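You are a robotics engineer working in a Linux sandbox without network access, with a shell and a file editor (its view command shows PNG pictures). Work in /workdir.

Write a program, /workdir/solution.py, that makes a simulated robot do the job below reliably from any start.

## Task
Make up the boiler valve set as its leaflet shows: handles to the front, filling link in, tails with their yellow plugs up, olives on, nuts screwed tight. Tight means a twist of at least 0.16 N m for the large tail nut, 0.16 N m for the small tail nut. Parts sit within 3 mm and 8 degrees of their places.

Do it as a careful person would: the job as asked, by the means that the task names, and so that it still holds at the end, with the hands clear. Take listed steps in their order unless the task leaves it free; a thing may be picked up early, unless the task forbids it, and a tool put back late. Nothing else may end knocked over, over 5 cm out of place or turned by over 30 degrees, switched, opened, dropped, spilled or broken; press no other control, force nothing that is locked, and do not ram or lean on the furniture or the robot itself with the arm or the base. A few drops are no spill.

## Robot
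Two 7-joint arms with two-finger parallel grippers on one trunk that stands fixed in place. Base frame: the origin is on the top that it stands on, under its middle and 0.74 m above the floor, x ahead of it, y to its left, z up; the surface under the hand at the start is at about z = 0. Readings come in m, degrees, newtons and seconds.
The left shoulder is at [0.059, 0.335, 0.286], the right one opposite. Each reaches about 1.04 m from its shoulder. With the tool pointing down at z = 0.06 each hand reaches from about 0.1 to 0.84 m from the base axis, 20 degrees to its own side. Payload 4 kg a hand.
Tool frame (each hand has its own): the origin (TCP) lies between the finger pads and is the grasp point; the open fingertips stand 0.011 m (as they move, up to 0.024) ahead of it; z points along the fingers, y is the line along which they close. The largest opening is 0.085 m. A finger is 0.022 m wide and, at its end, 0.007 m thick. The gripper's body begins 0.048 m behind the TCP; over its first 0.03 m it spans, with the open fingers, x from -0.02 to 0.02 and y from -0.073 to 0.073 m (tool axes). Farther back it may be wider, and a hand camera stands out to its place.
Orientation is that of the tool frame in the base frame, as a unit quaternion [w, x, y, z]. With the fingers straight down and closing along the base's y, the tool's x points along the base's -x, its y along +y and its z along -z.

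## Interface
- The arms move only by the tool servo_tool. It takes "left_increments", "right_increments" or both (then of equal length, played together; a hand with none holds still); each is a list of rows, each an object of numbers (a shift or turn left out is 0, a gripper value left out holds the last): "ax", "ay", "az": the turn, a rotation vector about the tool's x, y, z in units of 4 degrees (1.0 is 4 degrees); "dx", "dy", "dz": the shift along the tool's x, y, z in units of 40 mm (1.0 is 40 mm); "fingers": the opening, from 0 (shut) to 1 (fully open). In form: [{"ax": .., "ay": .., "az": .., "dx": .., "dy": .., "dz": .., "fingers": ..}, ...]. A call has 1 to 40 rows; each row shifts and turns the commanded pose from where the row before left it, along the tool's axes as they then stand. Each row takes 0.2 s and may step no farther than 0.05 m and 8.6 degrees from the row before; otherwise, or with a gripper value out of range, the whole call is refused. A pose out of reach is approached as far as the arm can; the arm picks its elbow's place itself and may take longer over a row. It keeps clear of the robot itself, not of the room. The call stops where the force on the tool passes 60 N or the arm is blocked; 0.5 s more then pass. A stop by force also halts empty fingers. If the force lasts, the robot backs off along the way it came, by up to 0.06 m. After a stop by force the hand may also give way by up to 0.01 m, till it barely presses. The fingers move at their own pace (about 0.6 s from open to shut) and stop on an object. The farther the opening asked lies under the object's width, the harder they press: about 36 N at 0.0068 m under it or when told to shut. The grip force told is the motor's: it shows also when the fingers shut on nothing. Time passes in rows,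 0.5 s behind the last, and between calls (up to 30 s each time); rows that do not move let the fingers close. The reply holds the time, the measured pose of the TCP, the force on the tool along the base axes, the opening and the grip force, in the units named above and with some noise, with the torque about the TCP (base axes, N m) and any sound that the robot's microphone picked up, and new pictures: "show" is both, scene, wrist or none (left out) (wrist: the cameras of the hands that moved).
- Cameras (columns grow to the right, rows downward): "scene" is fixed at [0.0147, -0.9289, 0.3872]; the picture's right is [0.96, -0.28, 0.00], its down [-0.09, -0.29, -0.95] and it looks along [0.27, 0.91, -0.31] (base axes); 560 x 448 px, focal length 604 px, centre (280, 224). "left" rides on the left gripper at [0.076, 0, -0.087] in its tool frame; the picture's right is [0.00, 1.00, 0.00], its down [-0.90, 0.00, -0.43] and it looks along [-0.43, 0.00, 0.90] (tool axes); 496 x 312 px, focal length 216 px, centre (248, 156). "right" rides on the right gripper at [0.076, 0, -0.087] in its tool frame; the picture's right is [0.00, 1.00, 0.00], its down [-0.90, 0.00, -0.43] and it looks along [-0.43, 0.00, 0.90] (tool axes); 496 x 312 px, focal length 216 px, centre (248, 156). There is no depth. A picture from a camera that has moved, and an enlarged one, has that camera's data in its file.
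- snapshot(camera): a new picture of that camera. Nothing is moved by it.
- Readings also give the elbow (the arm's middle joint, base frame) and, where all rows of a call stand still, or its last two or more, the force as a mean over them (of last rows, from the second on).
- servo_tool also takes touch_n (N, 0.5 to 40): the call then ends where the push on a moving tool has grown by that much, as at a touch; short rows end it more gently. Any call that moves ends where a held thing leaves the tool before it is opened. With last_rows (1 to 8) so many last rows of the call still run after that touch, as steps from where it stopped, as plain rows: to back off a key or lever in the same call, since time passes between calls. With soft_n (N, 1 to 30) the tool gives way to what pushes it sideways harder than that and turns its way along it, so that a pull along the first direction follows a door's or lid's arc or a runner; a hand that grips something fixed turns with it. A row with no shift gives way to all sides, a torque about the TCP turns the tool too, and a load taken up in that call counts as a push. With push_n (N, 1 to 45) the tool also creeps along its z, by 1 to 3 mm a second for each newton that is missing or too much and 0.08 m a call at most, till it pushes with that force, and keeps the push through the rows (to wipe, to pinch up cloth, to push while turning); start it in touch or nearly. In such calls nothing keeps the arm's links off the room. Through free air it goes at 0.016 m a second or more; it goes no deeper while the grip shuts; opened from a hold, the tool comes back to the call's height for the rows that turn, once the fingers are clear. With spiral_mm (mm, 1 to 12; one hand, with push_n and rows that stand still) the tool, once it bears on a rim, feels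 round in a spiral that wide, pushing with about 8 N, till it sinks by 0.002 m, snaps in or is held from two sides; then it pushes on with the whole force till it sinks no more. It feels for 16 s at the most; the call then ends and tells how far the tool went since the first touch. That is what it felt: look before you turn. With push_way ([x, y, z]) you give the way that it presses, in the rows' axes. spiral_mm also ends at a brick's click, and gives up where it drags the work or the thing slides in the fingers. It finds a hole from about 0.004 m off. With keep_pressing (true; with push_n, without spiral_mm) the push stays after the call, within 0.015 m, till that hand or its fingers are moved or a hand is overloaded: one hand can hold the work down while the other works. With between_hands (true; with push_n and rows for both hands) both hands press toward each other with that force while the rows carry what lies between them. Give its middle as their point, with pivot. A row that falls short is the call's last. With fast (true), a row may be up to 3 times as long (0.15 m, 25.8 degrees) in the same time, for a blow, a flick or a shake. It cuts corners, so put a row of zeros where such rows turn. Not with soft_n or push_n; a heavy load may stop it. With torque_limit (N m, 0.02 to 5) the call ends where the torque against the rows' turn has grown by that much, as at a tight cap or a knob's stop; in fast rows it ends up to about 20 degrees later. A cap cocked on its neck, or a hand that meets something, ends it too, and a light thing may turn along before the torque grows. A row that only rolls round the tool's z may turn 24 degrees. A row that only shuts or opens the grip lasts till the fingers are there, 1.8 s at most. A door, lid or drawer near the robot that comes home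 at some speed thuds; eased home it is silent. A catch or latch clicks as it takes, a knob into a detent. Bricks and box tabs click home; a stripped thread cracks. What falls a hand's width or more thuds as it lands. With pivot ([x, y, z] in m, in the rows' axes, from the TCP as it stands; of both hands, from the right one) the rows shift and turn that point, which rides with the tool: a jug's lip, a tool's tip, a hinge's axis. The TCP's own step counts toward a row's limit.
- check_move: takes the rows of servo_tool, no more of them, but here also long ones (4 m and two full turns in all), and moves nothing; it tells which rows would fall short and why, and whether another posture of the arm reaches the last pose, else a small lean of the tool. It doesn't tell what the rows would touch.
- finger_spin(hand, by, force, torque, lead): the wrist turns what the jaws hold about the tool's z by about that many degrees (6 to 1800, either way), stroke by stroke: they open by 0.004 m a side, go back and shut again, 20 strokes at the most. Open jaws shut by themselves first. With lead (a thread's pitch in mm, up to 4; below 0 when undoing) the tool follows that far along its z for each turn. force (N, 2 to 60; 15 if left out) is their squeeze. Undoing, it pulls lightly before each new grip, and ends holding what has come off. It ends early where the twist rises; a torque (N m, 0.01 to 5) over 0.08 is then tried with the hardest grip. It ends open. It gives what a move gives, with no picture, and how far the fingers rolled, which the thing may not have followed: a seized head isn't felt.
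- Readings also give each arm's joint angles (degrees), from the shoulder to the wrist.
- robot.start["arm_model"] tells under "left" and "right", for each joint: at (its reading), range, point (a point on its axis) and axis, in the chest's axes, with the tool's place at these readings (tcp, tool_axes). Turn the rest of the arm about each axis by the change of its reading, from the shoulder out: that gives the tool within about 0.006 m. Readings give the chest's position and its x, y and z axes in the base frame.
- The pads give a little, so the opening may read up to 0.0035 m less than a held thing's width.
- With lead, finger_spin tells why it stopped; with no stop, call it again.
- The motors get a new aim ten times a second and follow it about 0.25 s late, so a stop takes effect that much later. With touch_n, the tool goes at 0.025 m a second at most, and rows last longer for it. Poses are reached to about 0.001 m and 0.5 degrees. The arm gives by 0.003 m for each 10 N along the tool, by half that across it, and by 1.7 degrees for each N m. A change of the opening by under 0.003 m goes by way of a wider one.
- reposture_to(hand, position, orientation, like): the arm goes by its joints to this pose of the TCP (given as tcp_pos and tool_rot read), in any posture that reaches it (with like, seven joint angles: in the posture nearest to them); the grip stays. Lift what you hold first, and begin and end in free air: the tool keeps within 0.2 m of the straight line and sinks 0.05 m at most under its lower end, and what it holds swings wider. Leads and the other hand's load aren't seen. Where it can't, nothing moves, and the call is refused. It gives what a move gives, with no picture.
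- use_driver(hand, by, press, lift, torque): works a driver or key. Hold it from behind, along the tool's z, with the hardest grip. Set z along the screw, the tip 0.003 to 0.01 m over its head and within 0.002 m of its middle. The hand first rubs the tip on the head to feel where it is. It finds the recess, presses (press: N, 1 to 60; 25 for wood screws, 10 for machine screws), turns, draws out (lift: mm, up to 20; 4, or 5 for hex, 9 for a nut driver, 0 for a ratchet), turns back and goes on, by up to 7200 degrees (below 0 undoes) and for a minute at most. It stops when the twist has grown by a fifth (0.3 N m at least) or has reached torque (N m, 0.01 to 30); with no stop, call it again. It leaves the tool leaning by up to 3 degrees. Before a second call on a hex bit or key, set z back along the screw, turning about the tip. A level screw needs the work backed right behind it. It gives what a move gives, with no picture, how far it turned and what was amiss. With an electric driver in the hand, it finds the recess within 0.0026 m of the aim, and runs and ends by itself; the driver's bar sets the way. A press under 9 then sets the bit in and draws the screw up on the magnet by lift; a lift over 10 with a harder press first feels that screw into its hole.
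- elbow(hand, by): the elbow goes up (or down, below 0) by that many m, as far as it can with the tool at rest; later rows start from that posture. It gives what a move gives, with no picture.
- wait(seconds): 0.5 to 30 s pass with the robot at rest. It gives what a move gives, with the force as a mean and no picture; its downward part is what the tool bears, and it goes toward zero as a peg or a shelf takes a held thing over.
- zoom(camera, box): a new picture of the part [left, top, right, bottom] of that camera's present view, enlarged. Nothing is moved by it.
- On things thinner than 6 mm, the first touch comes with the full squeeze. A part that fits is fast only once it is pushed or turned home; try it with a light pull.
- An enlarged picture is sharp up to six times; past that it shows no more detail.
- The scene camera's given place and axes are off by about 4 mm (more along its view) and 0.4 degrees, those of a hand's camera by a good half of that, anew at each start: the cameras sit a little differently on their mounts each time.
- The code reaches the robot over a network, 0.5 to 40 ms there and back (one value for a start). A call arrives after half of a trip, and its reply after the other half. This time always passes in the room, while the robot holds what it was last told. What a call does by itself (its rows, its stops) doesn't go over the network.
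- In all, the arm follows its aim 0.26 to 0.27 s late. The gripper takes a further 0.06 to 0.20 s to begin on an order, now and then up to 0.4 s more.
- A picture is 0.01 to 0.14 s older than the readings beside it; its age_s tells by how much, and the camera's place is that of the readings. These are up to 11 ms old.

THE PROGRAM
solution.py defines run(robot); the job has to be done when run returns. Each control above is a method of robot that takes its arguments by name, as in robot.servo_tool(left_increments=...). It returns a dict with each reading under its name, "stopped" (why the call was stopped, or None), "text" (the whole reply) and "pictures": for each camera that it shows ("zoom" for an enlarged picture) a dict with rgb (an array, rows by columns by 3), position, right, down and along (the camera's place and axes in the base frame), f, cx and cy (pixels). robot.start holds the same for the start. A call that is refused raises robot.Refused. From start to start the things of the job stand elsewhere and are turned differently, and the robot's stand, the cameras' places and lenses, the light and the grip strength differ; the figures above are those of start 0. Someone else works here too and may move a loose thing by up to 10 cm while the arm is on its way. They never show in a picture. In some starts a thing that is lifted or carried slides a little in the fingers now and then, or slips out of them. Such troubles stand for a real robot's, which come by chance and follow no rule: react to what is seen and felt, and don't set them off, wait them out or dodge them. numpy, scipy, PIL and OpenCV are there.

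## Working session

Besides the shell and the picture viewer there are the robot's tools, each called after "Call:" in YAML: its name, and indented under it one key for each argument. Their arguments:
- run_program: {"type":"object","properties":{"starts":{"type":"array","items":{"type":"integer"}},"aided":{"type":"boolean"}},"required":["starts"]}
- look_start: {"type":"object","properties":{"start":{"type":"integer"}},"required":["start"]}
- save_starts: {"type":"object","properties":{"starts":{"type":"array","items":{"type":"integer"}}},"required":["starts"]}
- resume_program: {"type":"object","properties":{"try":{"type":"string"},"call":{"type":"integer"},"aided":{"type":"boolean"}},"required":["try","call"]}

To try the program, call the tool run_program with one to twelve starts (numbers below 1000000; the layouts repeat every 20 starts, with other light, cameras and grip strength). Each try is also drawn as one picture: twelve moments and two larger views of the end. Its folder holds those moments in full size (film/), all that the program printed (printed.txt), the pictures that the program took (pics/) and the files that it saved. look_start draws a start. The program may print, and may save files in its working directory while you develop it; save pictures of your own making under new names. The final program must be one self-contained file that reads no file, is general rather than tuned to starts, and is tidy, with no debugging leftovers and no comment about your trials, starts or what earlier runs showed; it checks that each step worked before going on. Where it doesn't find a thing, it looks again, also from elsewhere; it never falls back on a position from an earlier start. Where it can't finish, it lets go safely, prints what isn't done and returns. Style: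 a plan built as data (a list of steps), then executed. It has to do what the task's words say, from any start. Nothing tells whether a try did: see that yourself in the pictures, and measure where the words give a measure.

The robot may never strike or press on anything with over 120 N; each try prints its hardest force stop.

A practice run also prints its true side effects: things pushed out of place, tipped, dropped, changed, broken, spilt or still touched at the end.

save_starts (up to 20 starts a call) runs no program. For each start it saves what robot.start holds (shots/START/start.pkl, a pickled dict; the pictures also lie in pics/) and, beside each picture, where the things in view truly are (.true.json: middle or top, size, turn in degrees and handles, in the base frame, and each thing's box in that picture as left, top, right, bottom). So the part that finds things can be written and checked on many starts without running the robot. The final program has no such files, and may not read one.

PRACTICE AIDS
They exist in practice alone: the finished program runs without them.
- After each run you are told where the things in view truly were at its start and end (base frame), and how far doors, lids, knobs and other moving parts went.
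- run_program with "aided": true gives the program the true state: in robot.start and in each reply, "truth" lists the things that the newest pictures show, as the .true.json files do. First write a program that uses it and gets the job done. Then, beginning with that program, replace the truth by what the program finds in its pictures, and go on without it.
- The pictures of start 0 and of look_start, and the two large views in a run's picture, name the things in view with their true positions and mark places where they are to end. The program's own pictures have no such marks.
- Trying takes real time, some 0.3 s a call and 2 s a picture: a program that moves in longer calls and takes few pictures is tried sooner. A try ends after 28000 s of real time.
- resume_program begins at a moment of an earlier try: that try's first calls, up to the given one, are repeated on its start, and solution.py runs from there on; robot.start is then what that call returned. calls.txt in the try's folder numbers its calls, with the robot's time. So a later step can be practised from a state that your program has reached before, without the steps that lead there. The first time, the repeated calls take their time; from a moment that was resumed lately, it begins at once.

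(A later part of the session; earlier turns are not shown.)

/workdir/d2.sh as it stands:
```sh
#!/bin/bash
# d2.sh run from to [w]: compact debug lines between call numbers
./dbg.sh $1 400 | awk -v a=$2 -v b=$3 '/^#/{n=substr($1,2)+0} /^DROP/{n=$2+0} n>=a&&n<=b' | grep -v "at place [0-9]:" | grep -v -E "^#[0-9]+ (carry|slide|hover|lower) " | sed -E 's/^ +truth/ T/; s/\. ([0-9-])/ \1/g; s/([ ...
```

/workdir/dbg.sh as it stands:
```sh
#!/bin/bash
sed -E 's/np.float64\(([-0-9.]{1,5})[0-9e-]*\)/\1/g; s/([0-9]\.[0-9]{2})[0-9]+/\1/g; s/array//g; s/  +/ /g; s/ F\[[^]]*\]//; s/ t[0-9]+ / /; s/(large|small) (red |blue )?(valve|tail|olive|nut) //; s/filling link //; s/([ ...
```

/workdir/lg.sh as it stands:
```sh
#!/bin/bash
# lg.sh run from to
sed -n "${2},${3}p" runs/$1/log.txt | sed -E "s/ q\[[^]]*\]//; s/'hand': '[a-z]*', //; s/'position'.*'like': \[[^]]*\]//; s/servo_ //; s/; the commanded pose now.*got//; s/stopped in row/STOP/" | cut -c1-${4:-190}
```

```bash
cd /workdir; cat parts/55_strays.py
```

```text
# ---------------------------------------------------------------- parts that have fallen

LEVEL = (1, 1, 0, 0, 0, 1)
WIDE_LEVELS = ((1.8, 60), (1.3, 12), (0.9, 4), (0.6, 2))


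def nut_flats(part):
    """The edges round a nut's flats, and for each point the normals of the two faces that meet there."""
    edges, faces = [], []
    for angle in range(0, 360, 60):
        corner, flat = heading(angle) * (part.width / np.sqrt(3) - 0.2 * MM), heading(angle + 30)
        edges.append(stroke(corner - UP * 5.5 * MM, corner - UP * 16 * MM, 5))
        faces += [(flat, heading(angle - 30))] * 5
        for depth, end in ((3.4 * MM, UP), (18.1 * MM, -UP)):
            middle, half = flat * part.width / 2 - UP * depth, heading(angle + 120) * part.width / 6
            edges.append(stroke(middle - half, middle + half, 3))
            faces += [(flat, end)] * 3
    return joined(edges), np.array(faces)


@cache
class Shape:
    """What a part shows from any side. Its round lengths, along its `spine` axis, are drawn with x towards the camera."""

    def __init__(self, part):
        self.spine, self.length = (1, 0.0) if part is LINK else (2, part.length)
        self.middle, self.radius = -UP * self.length / 2, part.profile[-1][2] * MM if part.tall else part.width / 2
        self.lever = 0.03 if part is LINK else max(part.length / 2, 0.012)
        arc = circle(1.0, 16)
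        facing = arc.only(arc.points[:, 0] > 0.3)
        edges = [circle(radius * MM, 14) for radius in part.rim]
        edges += [circle(radius * MM, 14).moved(-UP * part.length) for radius in part.foot_rim]
        in_rims = np.arange(14 * len(edges))
        for upper, lower, radius in np.array(part.profile) * MM:
            count = 2 + int((lower - upper) / 0.003)
            edges += [stroke((0, y, -upper - MM), (0, y, MM - lower), count) for y in (-radius, radius)]
        edges += [Outline(facing.points * radius - UP * depth, facing.ways) for depth, radius in np.array(part.steps) * MM]
        self.edges = joined(edges)
        self.on_flank = np.abs(self.edges.ways[:, 2]) > 0.5
        self.on_top, self.on_foot = (np.isin(np.arange(len(self.on_flank)), rim) for rim in (in_rims[:28], in_rims[28:]))
        colour, depth, radius = part.band
        self.band, self.handle = (colour, facing.points * radius * MM - UP * depth * MM), None
        self.flats = nut_flats(part) if part.family == "nut" else None
        self.branches = joined(stroke(np.array(one) * MM, np.array(other) * MM, 3) for one, other, _ in part.branches * 2) if part.branches else None
        self.flanks = np.repeat([way * radius * MM for way in (-1, 1) for *_, radius in part.branches], 3)
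        self.floors = sorted({round(z - part.length, 4) for z in upright_heights(part)})
        if part.handle:
            out, half, below = part.handle
            corners = product((-MM, MM), np.linspace(3 * MM - half, half - 3 * MM, 4), (-2.5 * MM, -8.5 * MM))
            self.handle = part.colour, np.array(list(corners)) + (out, 0, below)

    def likeness(self, views, point, blur):
        """A function that scores many poses near the point at once, forgiving errors of about `blur`."""
        fields = []
        for view in views:
            view = view.crop(point, 0.15, blur)
            masks = [mark and cv2.GaussianBlur(coloured(view.rgb, mark[0]).astype(np.float32), (0, 0), 1.0)
                     for mark in (self.band, self.handle)]
            fields.append((view, edge_field(view.rgb, 1.0), *masks))

        def score(tops, axes):
            axis, total = axes[:, :, self.spine], 0
            for view, edges, band, handle in fields:
                sight = unit(view.eye - tops - axes @ self.middle)
                side = unit(np.cross(axis, sight))
                frame = np.stack([np.cross(side, axis), side, axis], axis=1)
                broadside, _, end_on = (frame @ sight[..., None]).swapaxes(0, 1)
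                on_top = np.clip(4 * end_on, 0, 1) if self.flats else np.clip(0.4 + 2 * end_on, 0.1, 1)
                weights = np.select([self.on_top, self.on_foot, self.on_flank], [on_top, np.clip(-4 * end_on, 0, 1), broadside], 1)
                points, ways = self.edges.points @ frame, self.edges.ways @ frame
                if self.flats:
                    outline, faces = self.flats
                    points = np.hstack([points, outline.points @ axes.swapaxes(1, 2)])
                    ways = np.hstack([ways, outline.ways @ axes.swapaxes(1, 2)])
                    shown = np.einsum("efk,njk,nj->nef", faces, axes, sight, optimize=True).max(2)
                    weights = np.hstack([weights, np.clip(4 * shown, 0, 1)])
                if self.branches:
                    along = self.branches.ways @ axes.swapaxes(1, 2)
                    across = np.cross(along, sight[:, None])
                    points = np.hstack([points, self.branches.points @ axes.swapaxes(1, 2) + unit(across) * self.flanks[:, None]])
                    ways, weights = np.hstack([ways, along]), np.hstack([weights, np.linalg.norm(across, axis=-1)])
                follows = agreement(view, edges, tops[:, None] + points, ways)
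                total = total + (follows * weights).sum(1) / weights.sum(1)
                total += 0.15 * view.sample(tops[:, None] + self.band[1] @ frame, band).mean(1)
                if self.handle:
                    spots = self.handle[1] @ axes.swapaxes(1, 2)
                    ahead, beside = np.moveaxis(spots @ frame[:, :2].swapaxes(1, 2), 2, 0)
                    hidden = (ahead < 0) & (np.abs(beside) < 0.013)
                    total += 0.25 * np.maximum(view.sample(tops[:, None] + spots, handle), 0.6 * hidden).mean(1)
            lowest = self.lowest(tops, axis)
            if self.branches:
                lowest = np.minimum(lowest, tops[:, 2] + (axes[:, 2] @ self.branches.points.T).min(1) - 0.006)
            return total / len(views) + 30 * np.minimum(0, lowest + 0.003)
        return score

    def lowest(self, top, axis):
        """The height of the lowest point of the round lengths."""
        ends = np.minimum(top[..., 2], top[..., 2] - self.length * axis[..., 2])
        return ends - self.radius * np.hypot(axis[..., 0], axis[..., 1])

    def guesses(self, anchor, colour, count):
        """Random poses that put a mark of this colour at the anchor."""
        dice = np.random.default_rng(0)
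        axes = Rotation.random(count, dice).as_matrix()
        marks = [self.band[1].mean(0) * (0, 0, 1)] if self.band[0] == colour else []
        if self.handle and self.handle[0] == colour:
            marks += [self.handle[1].mean(0) + (0, y, 0) for y in (-0.016, 0, 0, 0.016)]
        marks = dice.choice(marks, count)
        tops = anchor + dice.normal(size=(count, 3)) * 2 * MM - (axes @ marks[..., None])[..., 0]
        keep = self.lowest(tops, axes[:, :, 2]) > -0.008
        return tops[keep], axes[keep]

    def resting(self, place, tilts, floors, count):
        """Random poses near the place in which a small part rests on something level."""
        dice = np.random.default_rng(0)
        axes = Rotation.from_euler("ZX", np.c_[dice.uniform(0, 360, count), dice.choice(tilts, count)], degrees=True).as_matrix()
        tops = place + dice.normal(size=(count, 3)) * 2 * MM - axes @ self.middle
        tops[:, 2] += dice.choice(floors, count) - self.lowest(tops, axes[:, :, 2])
        return tops, axes

    def refine(self, views, tops, axes, levels, free=(1, 1, 1, 1, 1, 1)):
        """Improves guessed poses by ever smaller random shifts and turns (along and about the base's axes, as far as
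        they are `free`); a level is a blur in mm and how many poses to follow."""
        dice, brood = np.random.default_rng(0), 60
        place = (tops + axes @ self.middle).mean(0)
        views = [view for view in views if view.inside(view.project(place), 8)] or views
        for blur, count in levels:
            score = self.likeness(views, (tops + axes @ self.middle).mean(0), blur * MM)
            best = np.argsort(-score(tops, axes))[:count]
            tops, axes = tops[best], axes[best]
            for size in np.array([1.5, 1.2, 1.0, 0.7, 0.5, 0.3]) * blur * MM:
                steps = dice.normal(size=(len(tops), brood, 6)) * size * dice.uniform(0.2, 1, (len(tops), brood, 1)) * free
                if all(free):
                    steps[..., 3:] += axes[:, None, :, self.spine] * dice.normal(size=(len(tops), brood, 1)) * size * 2
                    steps[:, :12, 3:] = axes[:, None, :, self.spine] * np.radians(30) * np.arange(12)[:, None] * self.lever
                    steps[:, :12, :3] = 0
                steps[:, 0] = 0
                middles = ((tops + axes @ self.middle)[:, None] + steps[..., :3]).reshape(-1, 3)
                axes = Rotation.from_rotvec(steps[..., 3:].reshape(-1, 3) / self.lever).as_matrix() @ np.repeat(axes, brood, axis=0)
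                tops = middles - axes @ self.middle
                scores = score(tops, axes).reshape(-1, brood)
                best = scores.argmax(1) + np.arange(len(scores)) * brood
                tops, axes, scores = tops[best], axes[best], scores.max(1)
        return Sighting(tops[scores.argmax()], axes[scores.argmax()], float(scores.max()))


def blobs(views, colour):
    """The places of small patches of this colour that two of the views agree on."""
    rays = []
    for view in views:
        _, _, stats, middles = cv2.connectedComponentsWithStats(coloured(view.rgb, colour).astype(np.uint8))
        pixel = view.eye[2] / view.f
        fitting = (stats[:, 4] * pixel ** 2 > (3 * MM) ** 2) & (stats[:, 2:4].max(1) * pixel < 0.08)
        rays.append([(view.eye, ray) for ray in unit(view.rays(middles[fitting] + 0.5))])
    found = []
    for first, second in combinations(rays, 2):
        for (eye, ray), (other_eye, other_ray) in product(first, second):
            reach = np.linalg.lstsq(np.c_[ray, -other_ray], other_eye - eye, rcond=None)[0]
            a, b = eye + reach[0] * ray, other_eye + reach[1] * other_ray
            if np.linalg.norm(a - b) < 0.005 and 0 < a[2] < 0.125:
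                found.append((np.linalg.norm(a - b), (a + b) / 2))
    places = []
    for _, place in sorted(found, key=lambda each: each[0]):
        if all(np.linalg.norm(place - other) > 0.008 for other in places):
            places.append(place)
    return places


def distinct(found, part, least):
    """The sightings that are good enough, the best first and one for each place."""
    kept, middles = [], []
    for each in sorted(found, key=lambda each: -each.score):
        middle = each.top - each.axes[:, 2] * part.length / 2
        if each.score > least and all(np.linalg.norm(middle - other) > part.length / 4 + 0.012 for other in middles):
            kept.append(each)
            middles.append(middle)
    return kept


def tall_sightings(part, views, wanted):
    """Every pose in which a valve or a tail seems to be in these views; `wanted` tells which places count."""
    shape = Shape(part)
    anchors = [(place, colour) for colour in {part.band[0], part.colour} - {""} for place in blobs(views, colour) if wanted(place)]
    anchors.sort(key=lambda anchor: -shape.refine(views, *shape.guesses(*anchor, 3000), [(1.8, 6)]).score)
    return distinct([shape.refine(views, *shape.guesses(*anchor, 12000), WIDE_LEVELS) for anchor in anchors[:10]], part, 0.38)[:4]


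def link_sightings(views, middle, wanted):
    """Every pose in which the link seems to be near the middle, starting from where a view shows something like its bar."""
    shape, dice, count, found = Shape(LINK), np.random.default_rng(0), 4000, []
    for view in views:
        bars = traces(link_outline(flat=True), range(-90, 90, 6), [view], at_height(middle, 0.025), 0.15)
        for bar in islice((bar for bar in bars if wanted(bar.top)), 5):
            tops = view.on_level(view.project(bar.top), dice.uniform(0.009, 0.06, (count, 1))) + dice.normal(size=(count, 3)) * MM
            angles = np.c_[dice.normal(bar.yaw, 3, count), dice.normal(0, 10, count), dice.uniform(0, 360, count)]
            found.append(shape.refine(views, tops, Rotation.from_euler("ZXY", angles, degrees=True).as_matrix(), WIDE_LEVELS[1:]))
    return distinct(found, LINK, 0.3)[:3]


def examine(part, views, seen):
    """The exact pose of a valve, a tail or the link from enlarged pictures; None if they do not bear the sighting out."""
    shape, (shifts, turns) = Shape(part), np.random.default_rng(0).normal(size=(2, 3000, 3)) * np.linspace(0, 1, 3000)[:, None]
    axes = from_rotvec(turns * 8) @ seen.axes
    tops = seen.top + (seen.axes - axes) @ shape.middle + shifts * 0.006
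    exact = shape.refine(views, tops, axes, [(1.5, 20), (1, 6), (0.6, 2), (0.4, 1)])
    marks = [] if part is LINK else [shape.handle or (shape.band[0], rings(2, part.profile[0][2]).points)]
    if part.family == "tail" and 30 < exact.tilt:
        marks.append(("copper", np.vstack([circle(0.35 * part.width, 8).points - UP * depth * MM for depth in range(10, 90, 5)])))
    shown = all(max(coloured(view.sample(exact.top + points[None] @ exact.axes.T), colour).mean() for view in views) > 0.2
                for colour, points in marks)
    return exact if shown and exact.score > (0.43 if part is LINK else 0.5) else None


def small_sightings(part, views, middle, wanted):
    """Every pose in which an olive or a nut seems to rest near the middle, judged first by what it would show on top."""
    long, wide = (0.013, part.width / np.sqrt(3)) if part.foot_rim else (part.length, 0.6 * part.width)
    side = joined([stroke((-0.4 * wide, y, 0), (0.4 * wide, y, 0)) for y in (-long / 2, long / 2)]
                  + [stroke((x, -0.4 * long, 0), (x, 0.4 * long, 0)) for x in (-wide / 2, wide / 2) if part.foot_rim])
    attitudes = [(0, rings(*part.rim), [0], part.length), (90, side, range(0, 180, 10), part.width)]
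    attitudes += [(180, rings(*part.foot_rim), [0], part.length)] if part.foot_rim else []
    shape, found = Shape(part), []
    for (tilt, outline, yaws, height), floor in product(attitudes, shape.floors):
        seen = (trace for trace in traces(outline, yaws, views, at_height(middle, floor + height), 0.15)
                if wanted(trace.top) and could_rest(part, views, at_height(trace.top, floor + part.length), np.eye(3)))
        for trace in islice(seen, 8):
            found.append(shape.refine(views, *shape.resting(trace.top, [tilt], [floor], 500), [(1.0, 4), (0.6, 2)], LEVEL))
    return distinct([seen for seen in found if could_rest(part, views, seen.top, seen.axes)], part, 0.38)[:12]


def identify(part, views, point):
    """The pose of the olive or nut at this point; None if there is none, or if another part fits better."""
    def best_rest(other):
        shape = Shape(other)
        rests = [shape.refine(views, *shape.resting(point, [tilt], shape.floors, 1500), [(1, 10), (0.6, 4), (0.35, 2)], LEVEL)
                 for tilt in (0, 90, 180)[:3 if other.foot_rim else 2]]
        return max((rest for rest in rests if could_rest(other, views, rest.top, rest.axes)), key=lambda rest: rest.score,
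                   default=Sighting(point, np.eye(3), 0))

    shape, seen = Shape(part), best_rest(part)
    askew = shape.refine(views, *shape.resting(point, range(180 if part.foot_rim else 90), shape.floors, 6000),
                         [(1.2, 30), (0.8, 10), (0.5, 3), (0.35, 2)])
    if askew.score > seen.score + 0.08 and abs(wrap(askew.tilt, 180)) > 15 and could_rest(part, views, askew.top, askew.axes):
        seen = askew
    if seen.score < 0.47:
        return None
    rivals = [make(size) for make in (nut, olive)[:1 if part.foot_rim else 2] for size in ("large", "small")]
    beaten = any(best_rest(rival).score + 0.15 * (rival.family != part.family) > seen.score for rival in rivals if rival != part)
    return None if beaten else seen


class Ground:
    """A map of how far each place round a point is from the boards and other broad things, below 0 within them.
    The table is bare where any of the views shows it so, and under the balls (middle and radius) of a loose part."""

    def __init__(self, views, point, half, balls=()):
        plans = [Plan(view, at_height(point, 0.0), half, half / 100) for view in views]
        self.points, self.step = plans[0].points, plans[0].step
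        red, green, blue = np.moveaxis([cv2.GaussianBlur(plan.rgb, (0, 0), 1.0) for plan in plans], -1, 0)
        seen = np.array([plan.seen for plan in plans])
        covered = ~(seen & (green > red) & (green > 0.97 * blue)).any(0)
        for *middle, radius in balls:
            covered &= np.linalg.norm((self.points - middle)[..., :2], axis=-1) > radius
        disc = cv2.getStructuringElement(cv2.MORPH_ELLIPSE, (2 * int(0.016 / self.step) + 1,) * 2)
        covered = cv2.morphologyEx(covered.astype(np.uint8), cv2.MORPH_OPEN, disc).astype(bool) & seen.any(0)
        covered[0, 0], covered[-1, -1] = True, False
        self.gaps = (distance_transform_edt(~covered) - distance_transform_edt(covered)) * self.step

    def gap(self, points):
        cells = np.round((points - self.points[0, 0])[..., :2] / self.step).astype(int)
        return self.gaps[tuple(np.moveaxis(np.clip(cells, 0, len(self.gaps) - 1), -1, 0))]

    def way_out(self, point):
        """The direction in which the table opens out from this point."""
        ring = circle(0.02, 36).points
        return unit(self.gap(point + ring) @ ring)

    def clear_spot(self, wish):
        """The barest patch near the wished place, hardly nearer to the wall and hardly to either side."""
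        offsets = (self.points - wish)[..., :2]
        astray = np.maximum(offsets[..., 0] - 0.02, 0) + np.maximum(np.abs(offsets[..., 1]) - 0.015, 0)
        worth = np.minimum(self.gaps, 0.06) - 0.25 * np.linalg.norm(offsets, axis=-1) - 0.6 * astray
        return self.points.reshape(-1, 3)[worth.argmax()]
```

```bash
cd /workdir; ./lg.sh 037_start91 785 802 200; ls runs/037_start91/v | awk '$1>"0784" && $1<"0801"' | tr '\n' ' '; cat two.py; cat parts/50_parts.py | sed -n 95,201p; cat parts/30_arm.py
```

```text
#785 1041.5 repost l n0 {} p[399.7, 550.0, 319.6] F[0.3, -0.2, 0.9] T[0.05, 0.01, -0.01] w43.1 g0.0 J[-17, 14, 21, 89, -5, 78, 38]  
#786 1042.4 l n2  p[399.5, 549.6, 320.6] F[-0.4, 0.1, 1.2] T[0.0, 0.01, 0.03] w43.1 g0.1 J[-17, 13, 21, 89, -4, 78, 38]  
#787 1043.2 r n1  p[400.5, -549.1, 320.1] F[-0.7, 0.6, -1.0] T[0.01, 0.01, -0.02] w42.3 g0.1 J[-17, 14, 20, 89, -5, 78, 38]  
#788 1048.9 repost r n0 {} p[310.7, 180.4, 289.6] F[0.5, 0.0, 0.5] T[0.01, 0.02, 0.0] w42.3 g0.0 J[89, 35, 33, 67, -5, 76, -61]  
#789 1050.3 r n2  p[311.7, 180.8, 288.8] F[-0.2, 0.1, 0.3] T[0.02, -0.01, -0.01] w84.7 g0.1 J[88, 35, 33, 68, -5, 75, -61]  
#790 1051.1 r n1 {'show': 'wrist'} p[311.8, 180.8, 288.8] F[-0.6, -0.4, 0.1] T[0.02, -0.01, 0.03] w84.7 g0.2 J[88, 35, 33, 68, -5, 75, -61]  
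#791 1052.5 r n4  p[225.6, 214.1, 288.8] F[-0.1, -0.4, 0.0] T[-0.02, 0.02, 0.02] w84.7 g0.1 J[97, 36, 32, 64, -4, 78, -70]  
#792 1053.2 r n1 {'show': 'wrist'} p[225.6, 214.0, 288.8] F[-0.3, 0.6, 0.2] T[0.0, -0.02, 0.01] w84.7 g0.1 J[97, 36, 32, 64, -4, 78, -70]  
#793 1054.3 r n2  p[261.4, 202.1, 289.5] F[0.2, -0.5, 0.1] T[0.01, 0.0, -0.04] w84.7 g0.1 J[93, 36, 32, 66, -4, 77, -67]  
#794 1055.0 r n1 {'show': 'wrist'} p[261.4, 202.1, 288.5] F[0.7, 0.8, 0.7] T[-0.01, 0.01, 0.03] w84.7 g0.1 J[93, 36, 32, 66, -4, 77, -67]  
#795 1059.5 r n3  p[311.3, 180.1, 289.7] F[-0.1, -1.2, -0.3] T[0.0, 0.0, -0.03] w84.7 g0.0 J[88, 34, 31, 68, -4, 75, -61]  
#796 1060.2 r n1 {'show': 'wrist'} p[311.3, 180.1, 289.7] F[0.3, -0.6, -0.4] T[-0.04, 0.0, -0.01] w84.7 g0.1 J[88, 34, 31, 68, -4, 75, -61]  
#797 1061.6 r n4  p[225.7, 214.0, 289.6] F[-0.6, -0.4, 0.4] T[0.01, 0.01, 0.02] w84.7 g0.0 J[97, 36, 32, 64, -4, 79, -70]  
#798 1062.4 r n1 {'show': 'wrist'} p[226.0, 213.8, 289.8] F[-0.2, -0.4, -0.1] T[0.0, -0.02, 0.02] w84.7 g0.1 J[97, 36, 32, 64, -4, 79, -70]  
#799 1063.4 r n2  p[260.6, 201.7, 289.0] F[0.6, -0.1, -0.6] T[0.0, -0.01, -0.01] w84.7 g0.1 J[94, 35, 32, 66, -4, 77, -67]  
#800 1064.1 r n1 {'show': 'wrist'} p[260.4, 201.9, 288.7] F[-0.3, 0.7, 0.1] T[0.01, -0.02, 0.04] w84.7 g0.0 J[94, 36, 32, 66, -4, 77, -67]  
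#801 1068.6 r n3  p[261.4, 201.9, 288.8] F[-0.6, -1.0, 0.7] T[0.01, 0.01, 0.02] w84.7 g0.0 J[93, 36, 32, 66, -4, 77, -67]  
#802 1069.3 r n1  p[261.4, 201.9, 288.8] F[-0.6, -0.8, -1.3] T[0.02, -0.02, 0.0] w84.7 g0.1 J[93, 36, 32, 66, -4, 77, -67]  
0790r.pkl 0790r.png 0792r.pkl 0792r.png 0794r.pkl 0794r.png 0796r.pkl 0796r.png 0798r.pkl 0798r.png 0800r.pkl 0800r.png import sys,glob
from exp import *
fs=[]
for a in sys.argv[1:]:
    run,n=a.split(':'); n=int(n)
    c=[f for f in sorted(glob.glob(f'runs/{run}/v/*.pkl')) if int(f[-9:-5])<=n]; fs.append(c[-1])
show([load(f).rgb for f in fs],'tmp/a.png',3,0.8,[f.split('/')[1][-7:]+' '+f[-9:-4] for f in fs])
    for way in (heading(90), heading(-90)):
        pieces += [stroke(corner + 5 * MM * way, corner + 15 * MM * way, 8) for corner in corners[::3 if flat else 1]]
        pieces += [stroke(a + 16 * MM * way, b + 16 * MM * way, 5) for a, b in zip(corners, corners[1:])]
        pieces += [stroke((x, 0, 0) + 18 * MM * way, (x, 0, 0) + 30 * MM * way) for x in (-5 * MM, 5 * MM)]
        pieces.append(band.only(band.points[:, 2] > MM).moved(4 * MM * way))
        if not flat:
            pieces.append(collar.only(np.abs(collar.points[:, 0]) > 5.5 * MM).moved(33 * MM * way - 17 * MM * UP))
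    return joined(pieces)


def outline_of(part):
    return link_outline() if part.family == "link" else rings(*part.rim)


@dataclass
class Sighting:
    """A part's top and axes, however it lies, and how well the pictures bear that out."""
    top: np.ndarray
    axes: np.ndarray
    score: float
    ground: object = None

    @property
    def yaw(self):
        return bearing(self.axes[:, 0])

    @property
    def tilt(self):
        return float(np.degrees(np.arccos(np.clip(self.axes[2, 2], -1, 1))))


def traces(outline, yaws, views, middle, half):
    """Where this level outline shows at the middle's height, likeliest first; of several views, two must agree."""
    plans = [Plan(view, middle, half, 0.8 * MM) for view in views]
    scores = np.array([np.sort([plan.follows(outline, yaw) for plan in plans], axis=0)[-2:][0] for yaw in yaws])
    for place, score in plans[0].peaks(scores.max(0), 0.2, 0.008):
        row, column = np.round((place - plans[0].points[0, 0])[:2] / plans[0].step).astype(int)
        yield Sighting(place, turn(UP, yaws[scores[:, row, column].argmax()]), score)


def candidates(part, views, middle, half):
    """Where the part may be standing with its top at the middle's height, likeliest first."""
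    outline, yaws = (link_outline(flat=True), range(-90, 90, 6)) if part.family == "link" else (rings(*part.rough), [0])
    return [found for found in islice(traces(outline, yaws, views, middle, half), 8)
            if not part.colour or any(handle_yaw(view, found.top, part) is not None for view in views)]


def handle_yaw(view, top, part):
    """The bearing from an upright valve's handle to its axis, or None where no handle of its colour shows."""
    out, half, below = part.handle
    bar = joined(stroke((x, 2 * MM - half, below), (x, half - 2 * MM, below), 18) for x in out + np.array([-2, 0, 2]) * MM)
    yaws = np.arange(-180, 180, 2)
    points = top + bar.points @ np.swapaxes(from_rotvec(yaws[:, None] * UP), 1, 2)
    share = gaussian_filter1d(coloured(view.sample(points), part.colour).mean(1), 1.5, mode="wrap")
    return float(yaws[share.argmax()]) if share.max() > 0.3 else None


def exact_handle_yaw(view, top, part, yaw):
    out, half, below = part.handle
    sides = joined(stroke((x, 6 * MM * way, 0), (x, 17 * MM * way, 0)) for x in (-4 * MM, 4 * MM) for way in (-1, 1))
    ends = joined(stroke((-2 * MM, y, 0), (2 * MM, y, 0), 5) for y in (-half, half))
    return match_level([view], joined([sides, ends]), top + below * UP + out * heading(yaw), 3 * MM, yaw, 10)[1]


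def hex_yaw(view, top, across_flats):
    """The bearing of a corner of the hexagon under this top, or None if the thing is round."""
    outline, edges, yaws = hexagon(across_flats), edge_field(view.rgb, 1.5), np.arange(0, 60, 0.5)
    axes = np.swapaxes(from_rotvec(yaws[:, None] * UP), 1, 2)
    scores = agreement(view, edges, top - NUT_SHOULDER * UP + outline.points @ axes, outline.ways @ axes).mean(1)
    scores = gaussian_filter1d(scores, 3, mode="wrap")
    return float(yaws[scores.argmax()]) if scores.max() > 0.3 and np.ptp(scores) > 0.2 else None


def could_rest(part, views, top, axes):
    """Whether the colours suit an olive or a nut in this pose: the boards are wood, and their bare pegs are dark."""
    ring = circle(1.0, 36).points[None]
    floor = top[2] - part.length * max(axes[2, 2], 0) - part.width / 2 * np.hypot(*axes[:2, 2])
    around = np.vstack([view.sample(at_height(top, min(floor, SUPPORTS[-1])) + ring * (part.width / 2 + 0.008)) for view in views])
    wood = coloured(around, "wood").mean()
    if floor < SUPPORTS[-1] - 0.004:
        return wood < 0.7
    wall = np.vstack([view.sample(top + (ring * np.mean(part.rim) * MM - UP * part.length / 2) @ axes.T) for view in views])
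    return wood > 0.25 and np.percentile(wall[..., 0] - wall[..., 2], 80) > 0.35 * np.median(around.mean(-1))


def recognise(view, part, place, yaw, reach):
    """Place and yaw of the part if it stands upright within reach of this place, else None."""
    if part.family == "link":
        place, yaw, score = match_level([view], link_outline(), place, reach, yaw, 10)
        return (place, yaw) if score > 0.36 else None
    place, _, score = match_level([view], outline_of(part), place, reach)
    if score < 0.45:
        return None
    if part.family == "valve":
        yaw = handle_yaw(view, place, part)
        yaw = None if yaw is None else exact_handle_yaw(view, place, part, yaw)
    elif part.family == "tail":
        yaw = yaw if coloured(view.sample(place + rings(1, 2, 3).points[None]), "yellow").mean() > 0.5 else None
    elif part.family == "nut":
        upside_down = match_level([view], rings(*part.foot_rim), place, 3 * MM)[2] > score
        yaw = None if upside_down else hex_yaw(view, place, part.width)
    elif part.family == "olive":
        others = (nut(size) for size in ("large", "small"))
        if not could_rest(part, [view], place, np.eye(3)) or any(
                recognise(view, other, view.on_level(view.project(place), other.waiting), 0, 0.005) for other in others):
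            yaw = None
    return None if yaw is None else (place, yaw)


# ---------------------------------------------------------------- arms

FULL_OPENING = 0.085
FINGER_WIDTH = 0.022
UPPER_ARM, FOREARM, WRIST_BACK = 0.42, 0.314, 0.325
CROSSING = 0.26
FINGER_OUTSIDE = np.array([(7, 0), (14, 7), (15, 15), (15, 24)]) * MM
FINGER_BALLS = np.array([(0, 5, 13, 9), (0, 10, -8, 12), (0, 18, -29, 16)]) * MM
BODY_BALLS = np.array([(0, 42, -50, 20), (0, 50, -77, 23), (0, 0, -65, 22), (76, 0, -87, 26), (0, 0, -115, 42),
                       (0, 0, -170, 48), (0, 0, -240, 50), (0, 0, -325, 62), (0, 0, -400, 62)]) * MM


def fingertip(width):
    """How far the fingertips stand ahead of the TCP at this opening."""
    return 0.024 - 0.0569 + np.sqrt(0.0572 ** 2 - (width / 2 - 0.0058) ** 2)


def hand_balls(width):
    """Balls (middle and radius, in the tool's frame) that fill the hand and the wrist at this opening."""
    half = np.vstack([FINGER_BALLS + (0, width / 2, 0, 0), BODY_BALLS])
    return np.vstack([half, half * (1, -1, 1, 1)])


class Arm:
    def __init__(self, robot, side, shared):
        self.robot, self.side, self.shared = robot, side, shared
        self.mount = np.zeros(6)
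        model = robot.start["arm_model"][side]
        self.way = 1 if side == "left" else -1
        self.shoulder = np.array(model["point"][1]) + np.array(robot.start["chest position"])
        self.aim = self.pose()

    def reading(self, name):
        return self.shared["reply"][f"{self.side}_{name}"]

    def pose(self):
        w, x, y, z = self.reading("tool_rot")
        return np.array(self.reading("tcp_pos")), Rotation.from_quat([x, y, z, w]).as_matrix()

    @property
    def tcp(self):
        return self.pose()[0]

    @property
    def axes(self):
        return self.pose()[1]

    @property
    def width(self):
        return self.reading("width")

    def call(self, name, **arguments):
        try:
            return getattr(self.robot, name)(**arguments)
        except self.robot.Refused as refusal:
            raise Trouble(f"the {self.side} arm refused a move: {refusal}") from refusal

    def act(self, name, **arguments):
        self.shared["reply"] = self.call(name, **arguments)
        return self.shared["reply"]

    def play(self, poses, width=None, rest=0, **options):
        """Runs through the poses, one row each. Tells whether a limit given in the options ended the move."""
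        poses = list(poses)
        poses += [poses[-1] if poses else self.aim] * rest
        for first in range(0, len(poses), 40):
            rows, (place, axes) = [], self.aim
            for next_place, next_axes in poses[first:first + 40]:
                values = np.r_[axes.T @ (next_place - place) / 0.04, rotvec(axes.T @ next_axes) / 4]
                rows.append(dict(zip(("dx", "dy", "dz", "ax", "ay", "az"), map(float, values))))
                if width is not None:
                    rows[-1]["fingers"] = float(np.clip(width / FULL_OPENING, 0, 1))
                place, axes = next_place, next_axes
            reply = self.act("servo_tool", **{f"{self.side}_increments": rows}, **options)
            self.aim = (place, axes)
            if reply["stopped"] or np.linalg.norm(self.tcp - place) > 0.02:
                self.aim = self.pose()
                if reply["stopped"] and {"touch_n", "torque_limit"} & set(options):
                    return reply["stopped"]
                raise Trouble(f"the {self.side} arm did not get through: {reply['stopped'] or 'out of reach'}")
        return None

    def outward(self, place):
        return bearing(place - self.shoulder)

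    def line(self, place, axes=None, step=0.04, swing=7.5, start=None):
        """Poses along a straight line from the present aim; the hand turns the way round that its wrist allows."""
        start = start or self.aim
        ends = []
        for end_place, end_axes in (start, (place, start[1] if axes is None else axes)):
            yaw, lean = yaw_and_lean(end_axes)
            ends.append(np.r_[end_place, self.outward(end_place) + wrap(yaw - self.outward(end_place)), lean])
        way = ends[1] - ends[0]
        count = max(1, int(np.ceil(max(np.linalg.norm(way[:3]) / step, np.linalg.norm(way[3:]) / swing))))
        stages = (ends[0] + way * k / count for k in range(1, count + 1))
        return [(stage[:3], down(stage[3]) @ from_rotvec(stage[4:])) for stage in stages]

    @property
    def yaw(self):
        outward = self.outward(self.tcp)
        return outward + wrap(yaw_and_lean(self.axes)[0] - outward)

    def rolling(self, yaw, step=20):
        """Poses that roll the upright hand from its present aim to this yaw."""
        start = self.yaw + wrap(yaw_and_lean(self.aim[1])[0] - self.yaw)
        stages = np.linspace(start, yaw, 1 + max(1, int(np.ceil(abs(yaw - start) / step))))
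        return [(self.aim[0], down(stage)) for stage in stages[1:]]

    def travel(self, place, axes, height, width=None):
        """Goes up to the height, across, and down to the place."""
        poses = [self.aim]
        if self.aim[0][2] < height - 2 * MM:
            poses += self.line(at_height(self.aim[0], height), step=0.02)
        poses += self.line(at_height(place, max(height, place[2])), axes, start=poses[-1])
        poses += self.line(place, step=0.025, start=poses[-1])
        return self.play(poses[1:], width)

    def repose(self, place, axes):
        """Goes to the pose by the joints, which also brings the elbow back on top. False if the arm cannot."""
        outward, yaw = self.outward(place), yaw_and_lean(axes)[0]
        x, y, z, w = Rotation.from_matrix(axes).as_quat().tolist()
        try:
            self.act("reposture_to", hand=self.side, position=place.tolist(), orientation=[w, x, y, z],
                     like=[-self.way * outward, 10, 0, 110, 0, 60, -self.way * wrap(yaw - outward)])
        except Trouble:
            return False
        self.aim = self.pose()
        return True

    def cross(self, place, axes, width):
        """Takes the hand high over to the place, if need be by way of an easy pose."""
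        if apart(self.aim[0], place) > 0.15 or abs(self.reading("joint angles")[2]) > 40:
            self.move(at_height(self.aim[0], max(self.aim[0][2], CROSSING)), step=0.03)
            over, midway = at_height(place, max(place[2], CROSSING)), (self.aim[0] + place) / 2
            if not self.repose(over, axes) and self.repose(self.lookout(max(midway[0], 0.36), midway[1]), down(0)):
                self.repose(over, axes)
        return self.travel(place, axes, min(CROSSING, max(self.aim[0][2], place[2])), width)

    def lookout(self, x, y):
        """A place high over the table, as near to this one as the arm goes with ease."""
        out = np.array([np.clip(x, 0.16, 0.5), y, 0.29]) - self.shoulder
        return self.shoulder + out * min(1.0, 0.57 / np.linalg.norm(out))

    def reaches(self, point, yaw, pitch):
        """Whether the wrist would keep clear of the robot and within its reach, neither bent nor turned too far."""
        fingers = down(yaw, pitch)[:, 2]
        wrist = point - fingers * WRIST_BACK
        span = np.linalg.norm(wrist - self.shoulder)
        if not (0.268 < span < 0.68 and wrist[0] > 0.14 and apart(wrist, self.shoulder * (1, -1, 1)) > 0.14):
            return False
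        droop = np.degrees(np.arccos((FOREARM ** 2 + span ** 2 - UPPER_ARM ** 2) / (2 * FOREARM * span)))
        forearm = turn(heading(self.outward(wrist) + 90), droop) @ (wrist - self.shoulder) / span
        return forearm @ fingers > np.cos(np.radians(110)) and abs(wrap(yaw - self.outward(point))) < 166

    def least_pitch(self, point, yaw, most):
        """The least pitch that lets the hand reach the point, or None."""
        return next((pitch for pitch in sorted(range(-most, most + 1, 2), key=abs) if self.reaches(point, yaw, pitch)), None)

    def move(self, place, axes=None, width=None, step=0.04, rest=0, **options):
        return self.play(self.line(np.asarray(place, float), axes, step), width, rest, **options)

    def fingers(self, width):
        self.play([self.aim], width)
        return self.width

    def picture(self):
        self.play([], rest=1, show="wrist")
        return View(self.shared["reply"]["pictures"][self.side], self.tcp, self.width, self.mount)

    def close_up(self, point, radius):
        """An enlarged picture of a ball of this radius about the point."""
        self.play([], rest=1)
        lens = self.robot.start["pictures"][self.side]
        rows, columns = lens["rgb"].shape[:2]
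        place, axes = self.pose()
        local = (axes.T @ (point - place) - CAMERA_PLACE - self.mount[:3]) @ CAMERA_AXES
        pixel = np.array([lens["cx"], lens["cy"]]) + lens["f"] * local[:2] / local[2]
        high = np.clip(lens["f"] * radius * np.linalg.norm(local) / local[2] ** 2, rows / 12, rows / 2)
        half = np.array([high * columns / rows, high])
        pixel = np.clip(pixel, half, np.array([columns, rows]) - half)
        box = [int(round(v)) for v in np.r_[pixel - half, pixel + half]]
        reply = self.call("zoom", camera=self.side, box=box)
        return View(reply["pictures"]["zoom"], place, self.width, self.mount)

    def settle(self, place, axes, within=0.3 * MM, tries=6):
        """Goes to the pose and trims the aim until the hand really stands there, as seen from above."""
        self.move(place, axes, rest=1)
        for _ in range(tries):
            tcp, held = self.pose()
            lean = rotvec(axes @ held.T)
            if apart(place, tcp) < within and np.linalg.norm(lean) < 0.35:
                break
            self.play([(self.aim[0] + 0.6 * (place - tcp), from_rotvec(0.6 * lean) @ self.aim[1])])
```

```bash
cd /workdir; for r in runs/036_start*; do echo $r $(cat $r/printed.txt | grep -v "^calls" | cut -c1-110 | tr '\n' '|'); done; grep -n "link" runs/036_start111/dbg.txt | head -5 | cut -c1-150;  python3 two.py 037_start91:790 037_start91:792 037_start91:794
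```

```text
runs/036_start100 The valve set is made up.|
runs/036_start101 large blue valve at place 4: the left arm did not get through: stopped in row 7 (left hand): the held thing le|large blue valve at place 4: the large blue valve is not to be seen standing on its board|filling link at place 3: the right arm did not get through: stopped in row 8 (right hand): the held thing left|filling link at place 3: the filling link is not to be seen standing on its board|The valve set is made up.|
runs/036_start102 large olive at place 4: the right arm did not get through: stopped in row 4 (right hand): the held thing left |The valve set is made up.|
runs/036_start103 The valve set is made up.|
runs/036_start104 The valve set is made up.|
runs/036_start105 small blue valve at place 3: the left arm did not get through: stopped in row 12 (left hand): the held thing l|small blue valve at place 3: the small blue valve is not to be seen standing on its board|small blue valve at place 3: the left arm did not get through: stopped in row 7 (left hand): the held thing le|small blue valve at place 3: something is in the way of the small blue valve|large olive at place 4: the right arm did not get through: stopped in row 16 (right hand): the held thing left|The valve set is made up.|
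runs/036_start106 The valve set is made up.|
runs/036_start107 The valve set is made up.|
runs/036_start108 The valve set is made up.|
runs/036_start109 The valve set is made up.|
runs/036_start110 The valve set is made up.|
runs/036_start111 small nut at place 2: the right arm did not get through: out of reach|The valve set is made up.|
33:#164 t238 filling link confirm w39.5 F[-0.4, -1.4, -0.1] (array([203.6, 365.2,  42. ]), (array([0.2 , 0.36, 0.04]), np.float64(1.740420101487711)))
34:#168 t244 filling link gripped w19.1 F[0.0, 0.9, 0.1] 
35:#169 t245 filling link carry w19.1 F[-0.3, -0.2, -0.7] 0.0
36:#172 t249 filling link target w19.1 F[0.9, 0.1, -0.6] (array([318.67,  14.09,  80.  ]), np.float64(0.0679685852353126), 0.4483763590126022)
37:#175 t251 filling link slide w19.1 F[-0.6, -0.9, -0.5] (np.float64(-1.0999999999999996), 0.3894576879446976)
```

View /workdir/tmp/a.png

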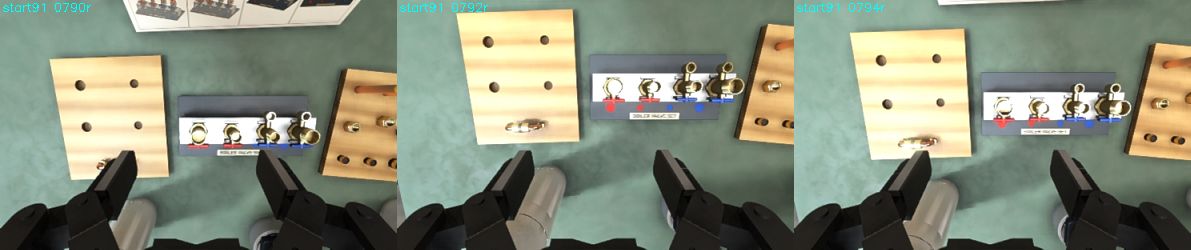

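```bash
cd /workdir; ./d2.sh 037_start90 212 640 150 | head -50; echo ======; ./d2.sh 037_start98 198 620 170 | head -70
```

```text
DROP 212 floX [264 -8 214]
#212 trouble w0 dropped
#221 seated w39 
#236 strays [([170, 23, 10], 80, 0.5), ([266, -98, 49], 168, 0.31)]  T [[160, 34, 9], 85)]
#247 examined w84 ([169, 23, 9.93], 85, 0.52)
#254 rescue w32 ([169, 23, 26], 40, 0, 0)
#263 gripped w16 err[-10 10 0.1] yaw40 tilt89
#268 set down w16 (-4, -20, [-0.16, 0.49, -1.78])
#287 strays [([303, -41, 60], 172, 0.33), ([304, -48, 58], 13, 0.31), ([266, -97, 50], 166, 0.3)]  T [[502, -402, 9], 85)]
#301 trouble w85 the filling link is not to be seen standing on its board
#316 strays [([497, -417, 8.08], 104, 0.56)]
#325 examined w85 ([497, -416, 9.19], 107, 0.52)
#340 strays [([303, -41, 60], 174, 0.32)]
#371 strays []
#382 strays [([306, -116, 51], 65, 0.3)]
#393 strays []
#408 strays [([561, 35, 7.93], 167, 0.36), ([550, 95, 61], 15, 0.36), ([519, -59, 10], 151, 0.35)]
#421 examined w85 
#432 examined w85 
#443 strays []
#456 strays [([319, -39, 11], 163, 0.41), ([505, -168, 48], 44, 0.37), ([525, -72, 14], 170, 0.32)]
#471 examined w85 
#484 examined w85 
#495 strays [([504, -181, 60], 16, 0.38), ([487, -115, 49], 42, 0.38), ([661, -238, 41], 16, 0.38)]
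#504 examined w85 
#519 strays []
#530 strays []
#543 strays [([459, 180, 14], 157, 0.34), ([583, -67, 19], 168, 0.33), ([518, -62, 63], 31, 0.33)]
#558 examined w85 
#569 examined w85 
#584 strays []
#599 strays [([458, 179, 12], 169, 0.33)]
#614 examined w85 
#629 strays []
#640 strays []
DEAD at place 3
======

DROP 198 floL [269 361 175]
#198 trouble w0 dropped
#203 trouble w10 the right arm did not get through: out of reach
#205 trouble w10 the right arm did not get through: out of reach
#220 trouble w85 the filling link is not to be seen standing on its board
#239 strays [([212, 369, 8.66], 173, 0.4), ([225, 364, 55], 31, 0.33), ([225, 370, 54], 143, 0.32)]  T [[212, 369, 23], 180)]
#250 examined w84 ([212, 368, 8.82], 178, 0.51)
#257 rescue w31 ([212, 373, 27], -91, 36, 0)
#259 trouble w32 something is in the way of the filling link
#275 strays [([212, 369, 8.81], 179, 0.41), ([220, 377, 33], 168, 0.32), ([220, 353, 27], 154, 0.31)]
#286 examined w85 ([212, 369, 8.99], 179, 0.53)
#293 rescue w32 ([212, 360, 24], 89, 50, 0)
#295 trouble w33 something is in the way of the filling link
#313 strays [([213, 369, 9.23], 179, 0.41), ([220, 377, 33], 168, 0.3)]
#324 examined w85 ([212, 369, 8.65], 178, 0.53)
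#332 rescue w32 ([212, 378, 24], -91, 54, 0)
#334 trouble w32 something is in the way of the filling link
#350 strays [([212, 368, 9.25], 174, 0.39), ([226, 364, 55], 30, 0.33), ([226, 367, 54], 43, 0.33)]
#361 examined w85 ([212, 368, 8.63], 178, 0.52)
#368 rescue w32 ([212, 360, 24], 89, 50, 0)
#370 trouble w32 something is in the way of the filling link
#388 strays [([212, 369, 9.12], 179, 0.39), ([226, 365, 56], 31, 0.34), ([226, 371, 55], 50, 0.33)]
#399 examined w84 ([212, 368, 8.79], 177, 0.51)
#406 rescue w32 ([212, 373, 27], -91, 36, 0)
#408 trouble w32 something is in the way of the filling link
#424 strays [([212, 369, 8.69], 176, 0.4), ([225, 365, 55], 33, 0.32), ([219, 376, 32], 164, 0.32)]
#435 examined w85 ([212, 368, 8.92], 179, 0.52)
#442 rescue w32 ([212, 378, 24], -91, 54, 0)
#444 trouble w32 something is in the way of the filling link
#460 strays [([212, 369, 9. ], 174, 0.4), ([225, 365, 55], 32, 0.32), ([220, 377, 33], 168, 0.3)]
#471 examined w85 ([212, 369, 8.22], 179, 0.54)
#482 examined w85 
#511 strays [([218, 368, 10], 160, 0.3)]
#522 examined w85 ([212, 368, 8.59], 177, 0.51)
#533 strays [([212, 368, 9.84], 177, 0.47), ([220, 357, 36], 149, 0.34), ([213, 380, 32], 177, 0.33)]
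#544 examined w85 ([212, 368, 8.88], 178, 0.52)
#555 examined w85 
#566 examined w85 
#579 strays [([370, 53, 45], 164, 0.3)]
#594 strays []
#605 strays []
#620 strays []
DEAD at place 3
```

```bash
cd /workdir; grep -n -E "force" runs/037_start96/log.txt | grep -v -E "touch|push on|gripper" | cut -c1-330 | head -5; grep -n -E "60 N|passed" runs/037_start96/log.txt | cut -c1-330 | head
```

```text
1211:#1211 1604.3 servo_ r n3  p[302.2, -336.1, 60.0] q[-0.033, 0.862, -0.501, -0.064] F[-0.2, 0.1, -0.1] T[0.01, 0.04, 0.04] w29.6 g0.3 J[-10, 25, 0, 138, -15, 23, -37] stopped in row 3 (right hand): the force on the tool passed its limit at 60 N (the readings are from after the stop); the commanded pose is now the measured one
1211:#1211 1604.3 servo_ r n3  p[302.2, -336.1, 60.0] q[-0.033, 0.862, -0.501, -0.064] F[-0.2, 0.1, -0.1] T[0.01, 0.04, 0.04] w29.6 g0.3 J[-10, 25, 0, 138, -15, 23, -37] stopped in row 3 (right hand): the force on the tool passed its limit at 60 N (the readings are from after the stop); the commanded pose is now the measured one
1212:#1212 1605.5 servo_ r n3  p[302.2, -336.0, 60.0] q[-0.034, 0.862, -0.502, -0.063] F[0.3, -0.7, 0.9] T[-0.03, -0.02, 0.0] w29.6 g0.4 J[-10, 25, -1, 138, -15, 23, -37]  {'stops so far': '1, the hardest at 60 N'}
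1213:#1213 1606.8 servo_ r n4  p[306.0, -341.4, 104.2] q[-0.033, 0.863, -0.501, -0.062] F[0.2, -0.3, -0.1] T[0.0, 0.02, -0.01] w29.6 g0.0 J[-9, 17, 2, 135, -12, 34, -39]  {'stops so far': '1, the hardest at 60 N'}
1214:#1214 1608.3 servo_ r n5  p[305.7, -341.7, 220.5] q[-0.034, 0.862, -0.502, -0.062] F[0.8, -0.9, -0.5] T[-0.01, 0.02, -0.02] w29.6 g0.0 J[-7, 2, 4, 123, -7, 61, -46]  {'stops so far': '1, the hardest at 60 N'}
1215:#1215 1609.3 servo_ r n2  p[306.0, -341.3, 261.0] q[-0.033, 0.862, -0.502, -0.063] F[-0.4, 0.3, -0.5] T[-0.03, 0.02, 0.01] w29.6 g0.1 J[-7, -1, 4, 118, -6, 69, -48]  {'stops so far': '1, the hardest at 60 N'}
1216:#1216 1612.0 repost r n0 {'hand': 'right', 'position': [0.271, -0.19279999999999997, 0.29], 'orientation': [0.0, 0.9914448613738104, 0.0, 0.13052619222005157], 'like': [34.246626750105534, 10, 0, 110, 0, 60, -34.24662675010552]} p[270.8, -192.5, 289.7] q[0.001, 0.991, 0.001, 0.131] F[-0.5, -0.7, -0.5] T[-0.01, -0.02, -0.01]
1217:#1217 1613.0 servo_ r n2  p[270.8, -193.2, 289.8] q[-0.001, 0.992, 0.0, 0.128] F[-0.3, 0.2, -1.2] T[0.0, -0.02, -0.03] w85.1 g0.1 J[38, -15, -6, 124, 10, 60, -47]  {'stops so far': '1, the hardest at 60 N'}
1218:#1218 1613.7 servo_ r n1  p[270.8, -193.1, 289.8] q[-0.001, 0.992, 0.0, 0.128] F[-0.3, 0.9, 0.2] T[-0.02, -0.03, 0.0] w85.1 g0.0 J[38, -15, -6, 124, 10, 60, -47]  {'stops so far': '1, the hardest at 60 N'}
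1220:#1220 1614.5 servo_ r n1  p[270.8, -193.1, 289.8] q[-0.001, 0.992, 0.0, 0.128] F[0.7, -0.1, 0.4] T[0.01, 0.0, 0.01] w85.1 g0.0 J[38, -15, -6, 124, 10, 60, -47]  {'stops so far': '1, the hardest at 60 N'}
1221:#1221 1618.0 repost r n0 {'hand': 'right', 'position': [0.16, -0.3328, 0.29], 'orientation': [0.0, 0.9914448613738104, 0.0, 0.13052619222005157], 'like': [0.8294569553155307, 10, 0, 110, 0, 60, -0.8294569553155213]} p[160.6, -332.8, 289.9] q[-0.001, 0.991, -0.001, 0.131] F[-0.4, -0.3, 0.3] T[0.0, 0.01, 0.01] w85.1 g0.0 J[-5
```

```bash
cd /workdir; ./d2.sh 037_start96 1158 1350 190 | head -40; ./lg.sh 037_start96 1200 1212 170; grep -n -E "knock|fall|thud|sound" runs/037_start96/log.txt | cut -c1-60,200-400 | head
```

```text
DROP 1158 sopL [ 301 -333 205]
#1158 trouble w0 dropped
#1175 strays [([294, -360, 32], 0, 0.76), ([300, -334, 24], 0, 0.72), ([364, -322, 32], 0, 0.71), ([371, -367, 24], 0, 0.64), ([218, -349, 32], 0, 0.6), ([225, -289, 32], 0, 0.6), ([378, -30
#1190 examined w85 
#1205 examined w85 ([302, -334, 24], 0, 0.79)
#1210 confirm w37 ([302, -334, 24], ([0 , -0.34, 0.02], -39.03))
#1211 trouble w29 the force on the tool passed its limit at 60 N (the readings are from after the stop); the commanded pose is now the measured one
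#1229 strays [([295, -359, 32], 0, 0.74), ([363, -321, 32], 0, 0.71), ([301, -334, 24], 0, 0.71), ([371, -367, 24], 0, 0.63), ([218, -349, 32], 0, 0.6), ([225, -289, 32], 0, 0.6), ([378, -30
#1244 examined w85 
#1259 examined w85 
#1274 examined w85 ([302, -334, 24], 0, 0.78)
#1279 confirm w37 ([302, -334, 24], ([0 , -0.34, 0.02], -168.64))
#1281 trouble w30 something is in the way of the small olive
#1299 strays [([295, -362, 32], 0, 0.74), ([301, -333, 24], 0, 0.72), ([363, -322, 32], 0, 0.69), ([371, -367, 24], 0, 0.64), ([218, -349, 32], 0, 0.61), ([225, -288, 32], 0, 0.58), ([378, -
#1314 examined w85 
#1329 examined w85 ([302, -334, 24], 0, 0.81)
#1337 gripped w17 err[-0 0 -0.1] yaw-95 tilt0
#1344 target w17 ([335, -103, 181], 0.16, 0.67) err[-0 0 0.1] yaw-155 tilt1
#1200 zoom {'camera': 'right', 'box': [207, 33, 290, 85]}
#1201 1585.2 r n1  p[159.9, -334.1, 290.1] F[0.1, -0.6, 0.0] T[0.0, 0.01, -0.02] w85.2 g0.0 J[-5, -44, 1, 134, -1, 76, 6]  
#1202 1588.4 repost r n0 {} p[270.8, -474.3, 289.4] F[0.2, -0.2, 0.2] T[-0.01, 0.01, -0.03] w85.2 g0.0 J[-50, -14, -1, 124, -13, 61, 54]  
#1203 1589.3 r n2  p[270.9, -474.0, 290.6] F[0.3, 0.8, -0.3] T[0.03, -0.01, 0.02] w85.2 g0.0 J[-50, -14, -1, 124, -13, 61, 54]  
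#1204 1590.0 r n1  p[270.9, -474.0, 290.6] F[0.0, -0.2, 0.0] T[0.0, 0.0, -0.03] w85.2 g0.0 J[-50, -14, -1, 124, -13, 61, 54]  
#1205 zoom {'camera': 'right', 'box': [126, 102, 208, 154]}
#1206 1594.0 r n1  p[270.9, -474.0, 290.6] F[0.4, 0.4, 0.2] T[0.01, 0.01, -0.04] w85.2 g0.0 J[-50, -14, -1, 124, -13, 61, 54]  
#1207 1600.1 repost r n0 {} p[291.9, -316.5, 259.8] F[-0.2, -0.5, 0.1] T[0.03, -0.02, 0.02] w85.2 g0.1 J[-9, -4, -3, 120, -7, 68, -51]  
#1208 1602.2 r n8  p[291.9, -316.5, 90.7] F[0.4, -0.5, 0.4] T[0.01, 0.04, 0.04] w37.6 g0.1 J[-5, 18, 0, 139, -14, 29, -42]  
#1209 1602.9 r n1  p[291.9, -316.5, 90.6] F[-0.3, -0.9, -0.2] T[-0.01, -0.02, 0.02] w37.6 g0.0 J[-5, 18, 0, 139, -14, 29, -42]  
#1210 zoom {'camera': 'right', 'box': [183, 81, 318, 166]}
#1211 1604.3 r n3  p[302.2, -336.1, 60.0] F[-0.2, 0.1, -0.1] T[0.01, 0.04, 0.04] w29.6 g0.3 J[-10, 25, 0, 138, -15, 23, -37] STOP 3 (right hand): the force on the tool pa
#1212 1605.5 r n3  p[302.2, -336.0, 60.0] F[0.3, -0.7, 0.9] T[-0.03, -0.02, 0.0] w29.6 g0.4 J[-10, 25, -1, 138, -15, 23, -37]  {'stops so far': '1, the hardest at 60 N'}
234:#234 313.9 servo_ r n4  p[261.4, 273.7, 171.7] q[0.0, 0.
409:#409 506.1 servo_ r n4  p[335.3, -316.9, 224.4] q[-0.001
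438:#438 537.5 servo_ r n4  p[304.7, -206.7, 245.1] q[0.001,
516:#516 655.2 servo_ r n4  p[554.2, -450.4, 244.8] q[0.002,
807:#807 1010.2 servo_ r n4  p[225.8, -350.0, 218.8] q[0.001
1039:#1039 1331.3 servo_ r n4  p[291.6, -320.6, 245.6] q[0.0
1156:#1156 1517.6 servo_ r n4  p[301.5, -332.8, 185.3] q[0.0
```

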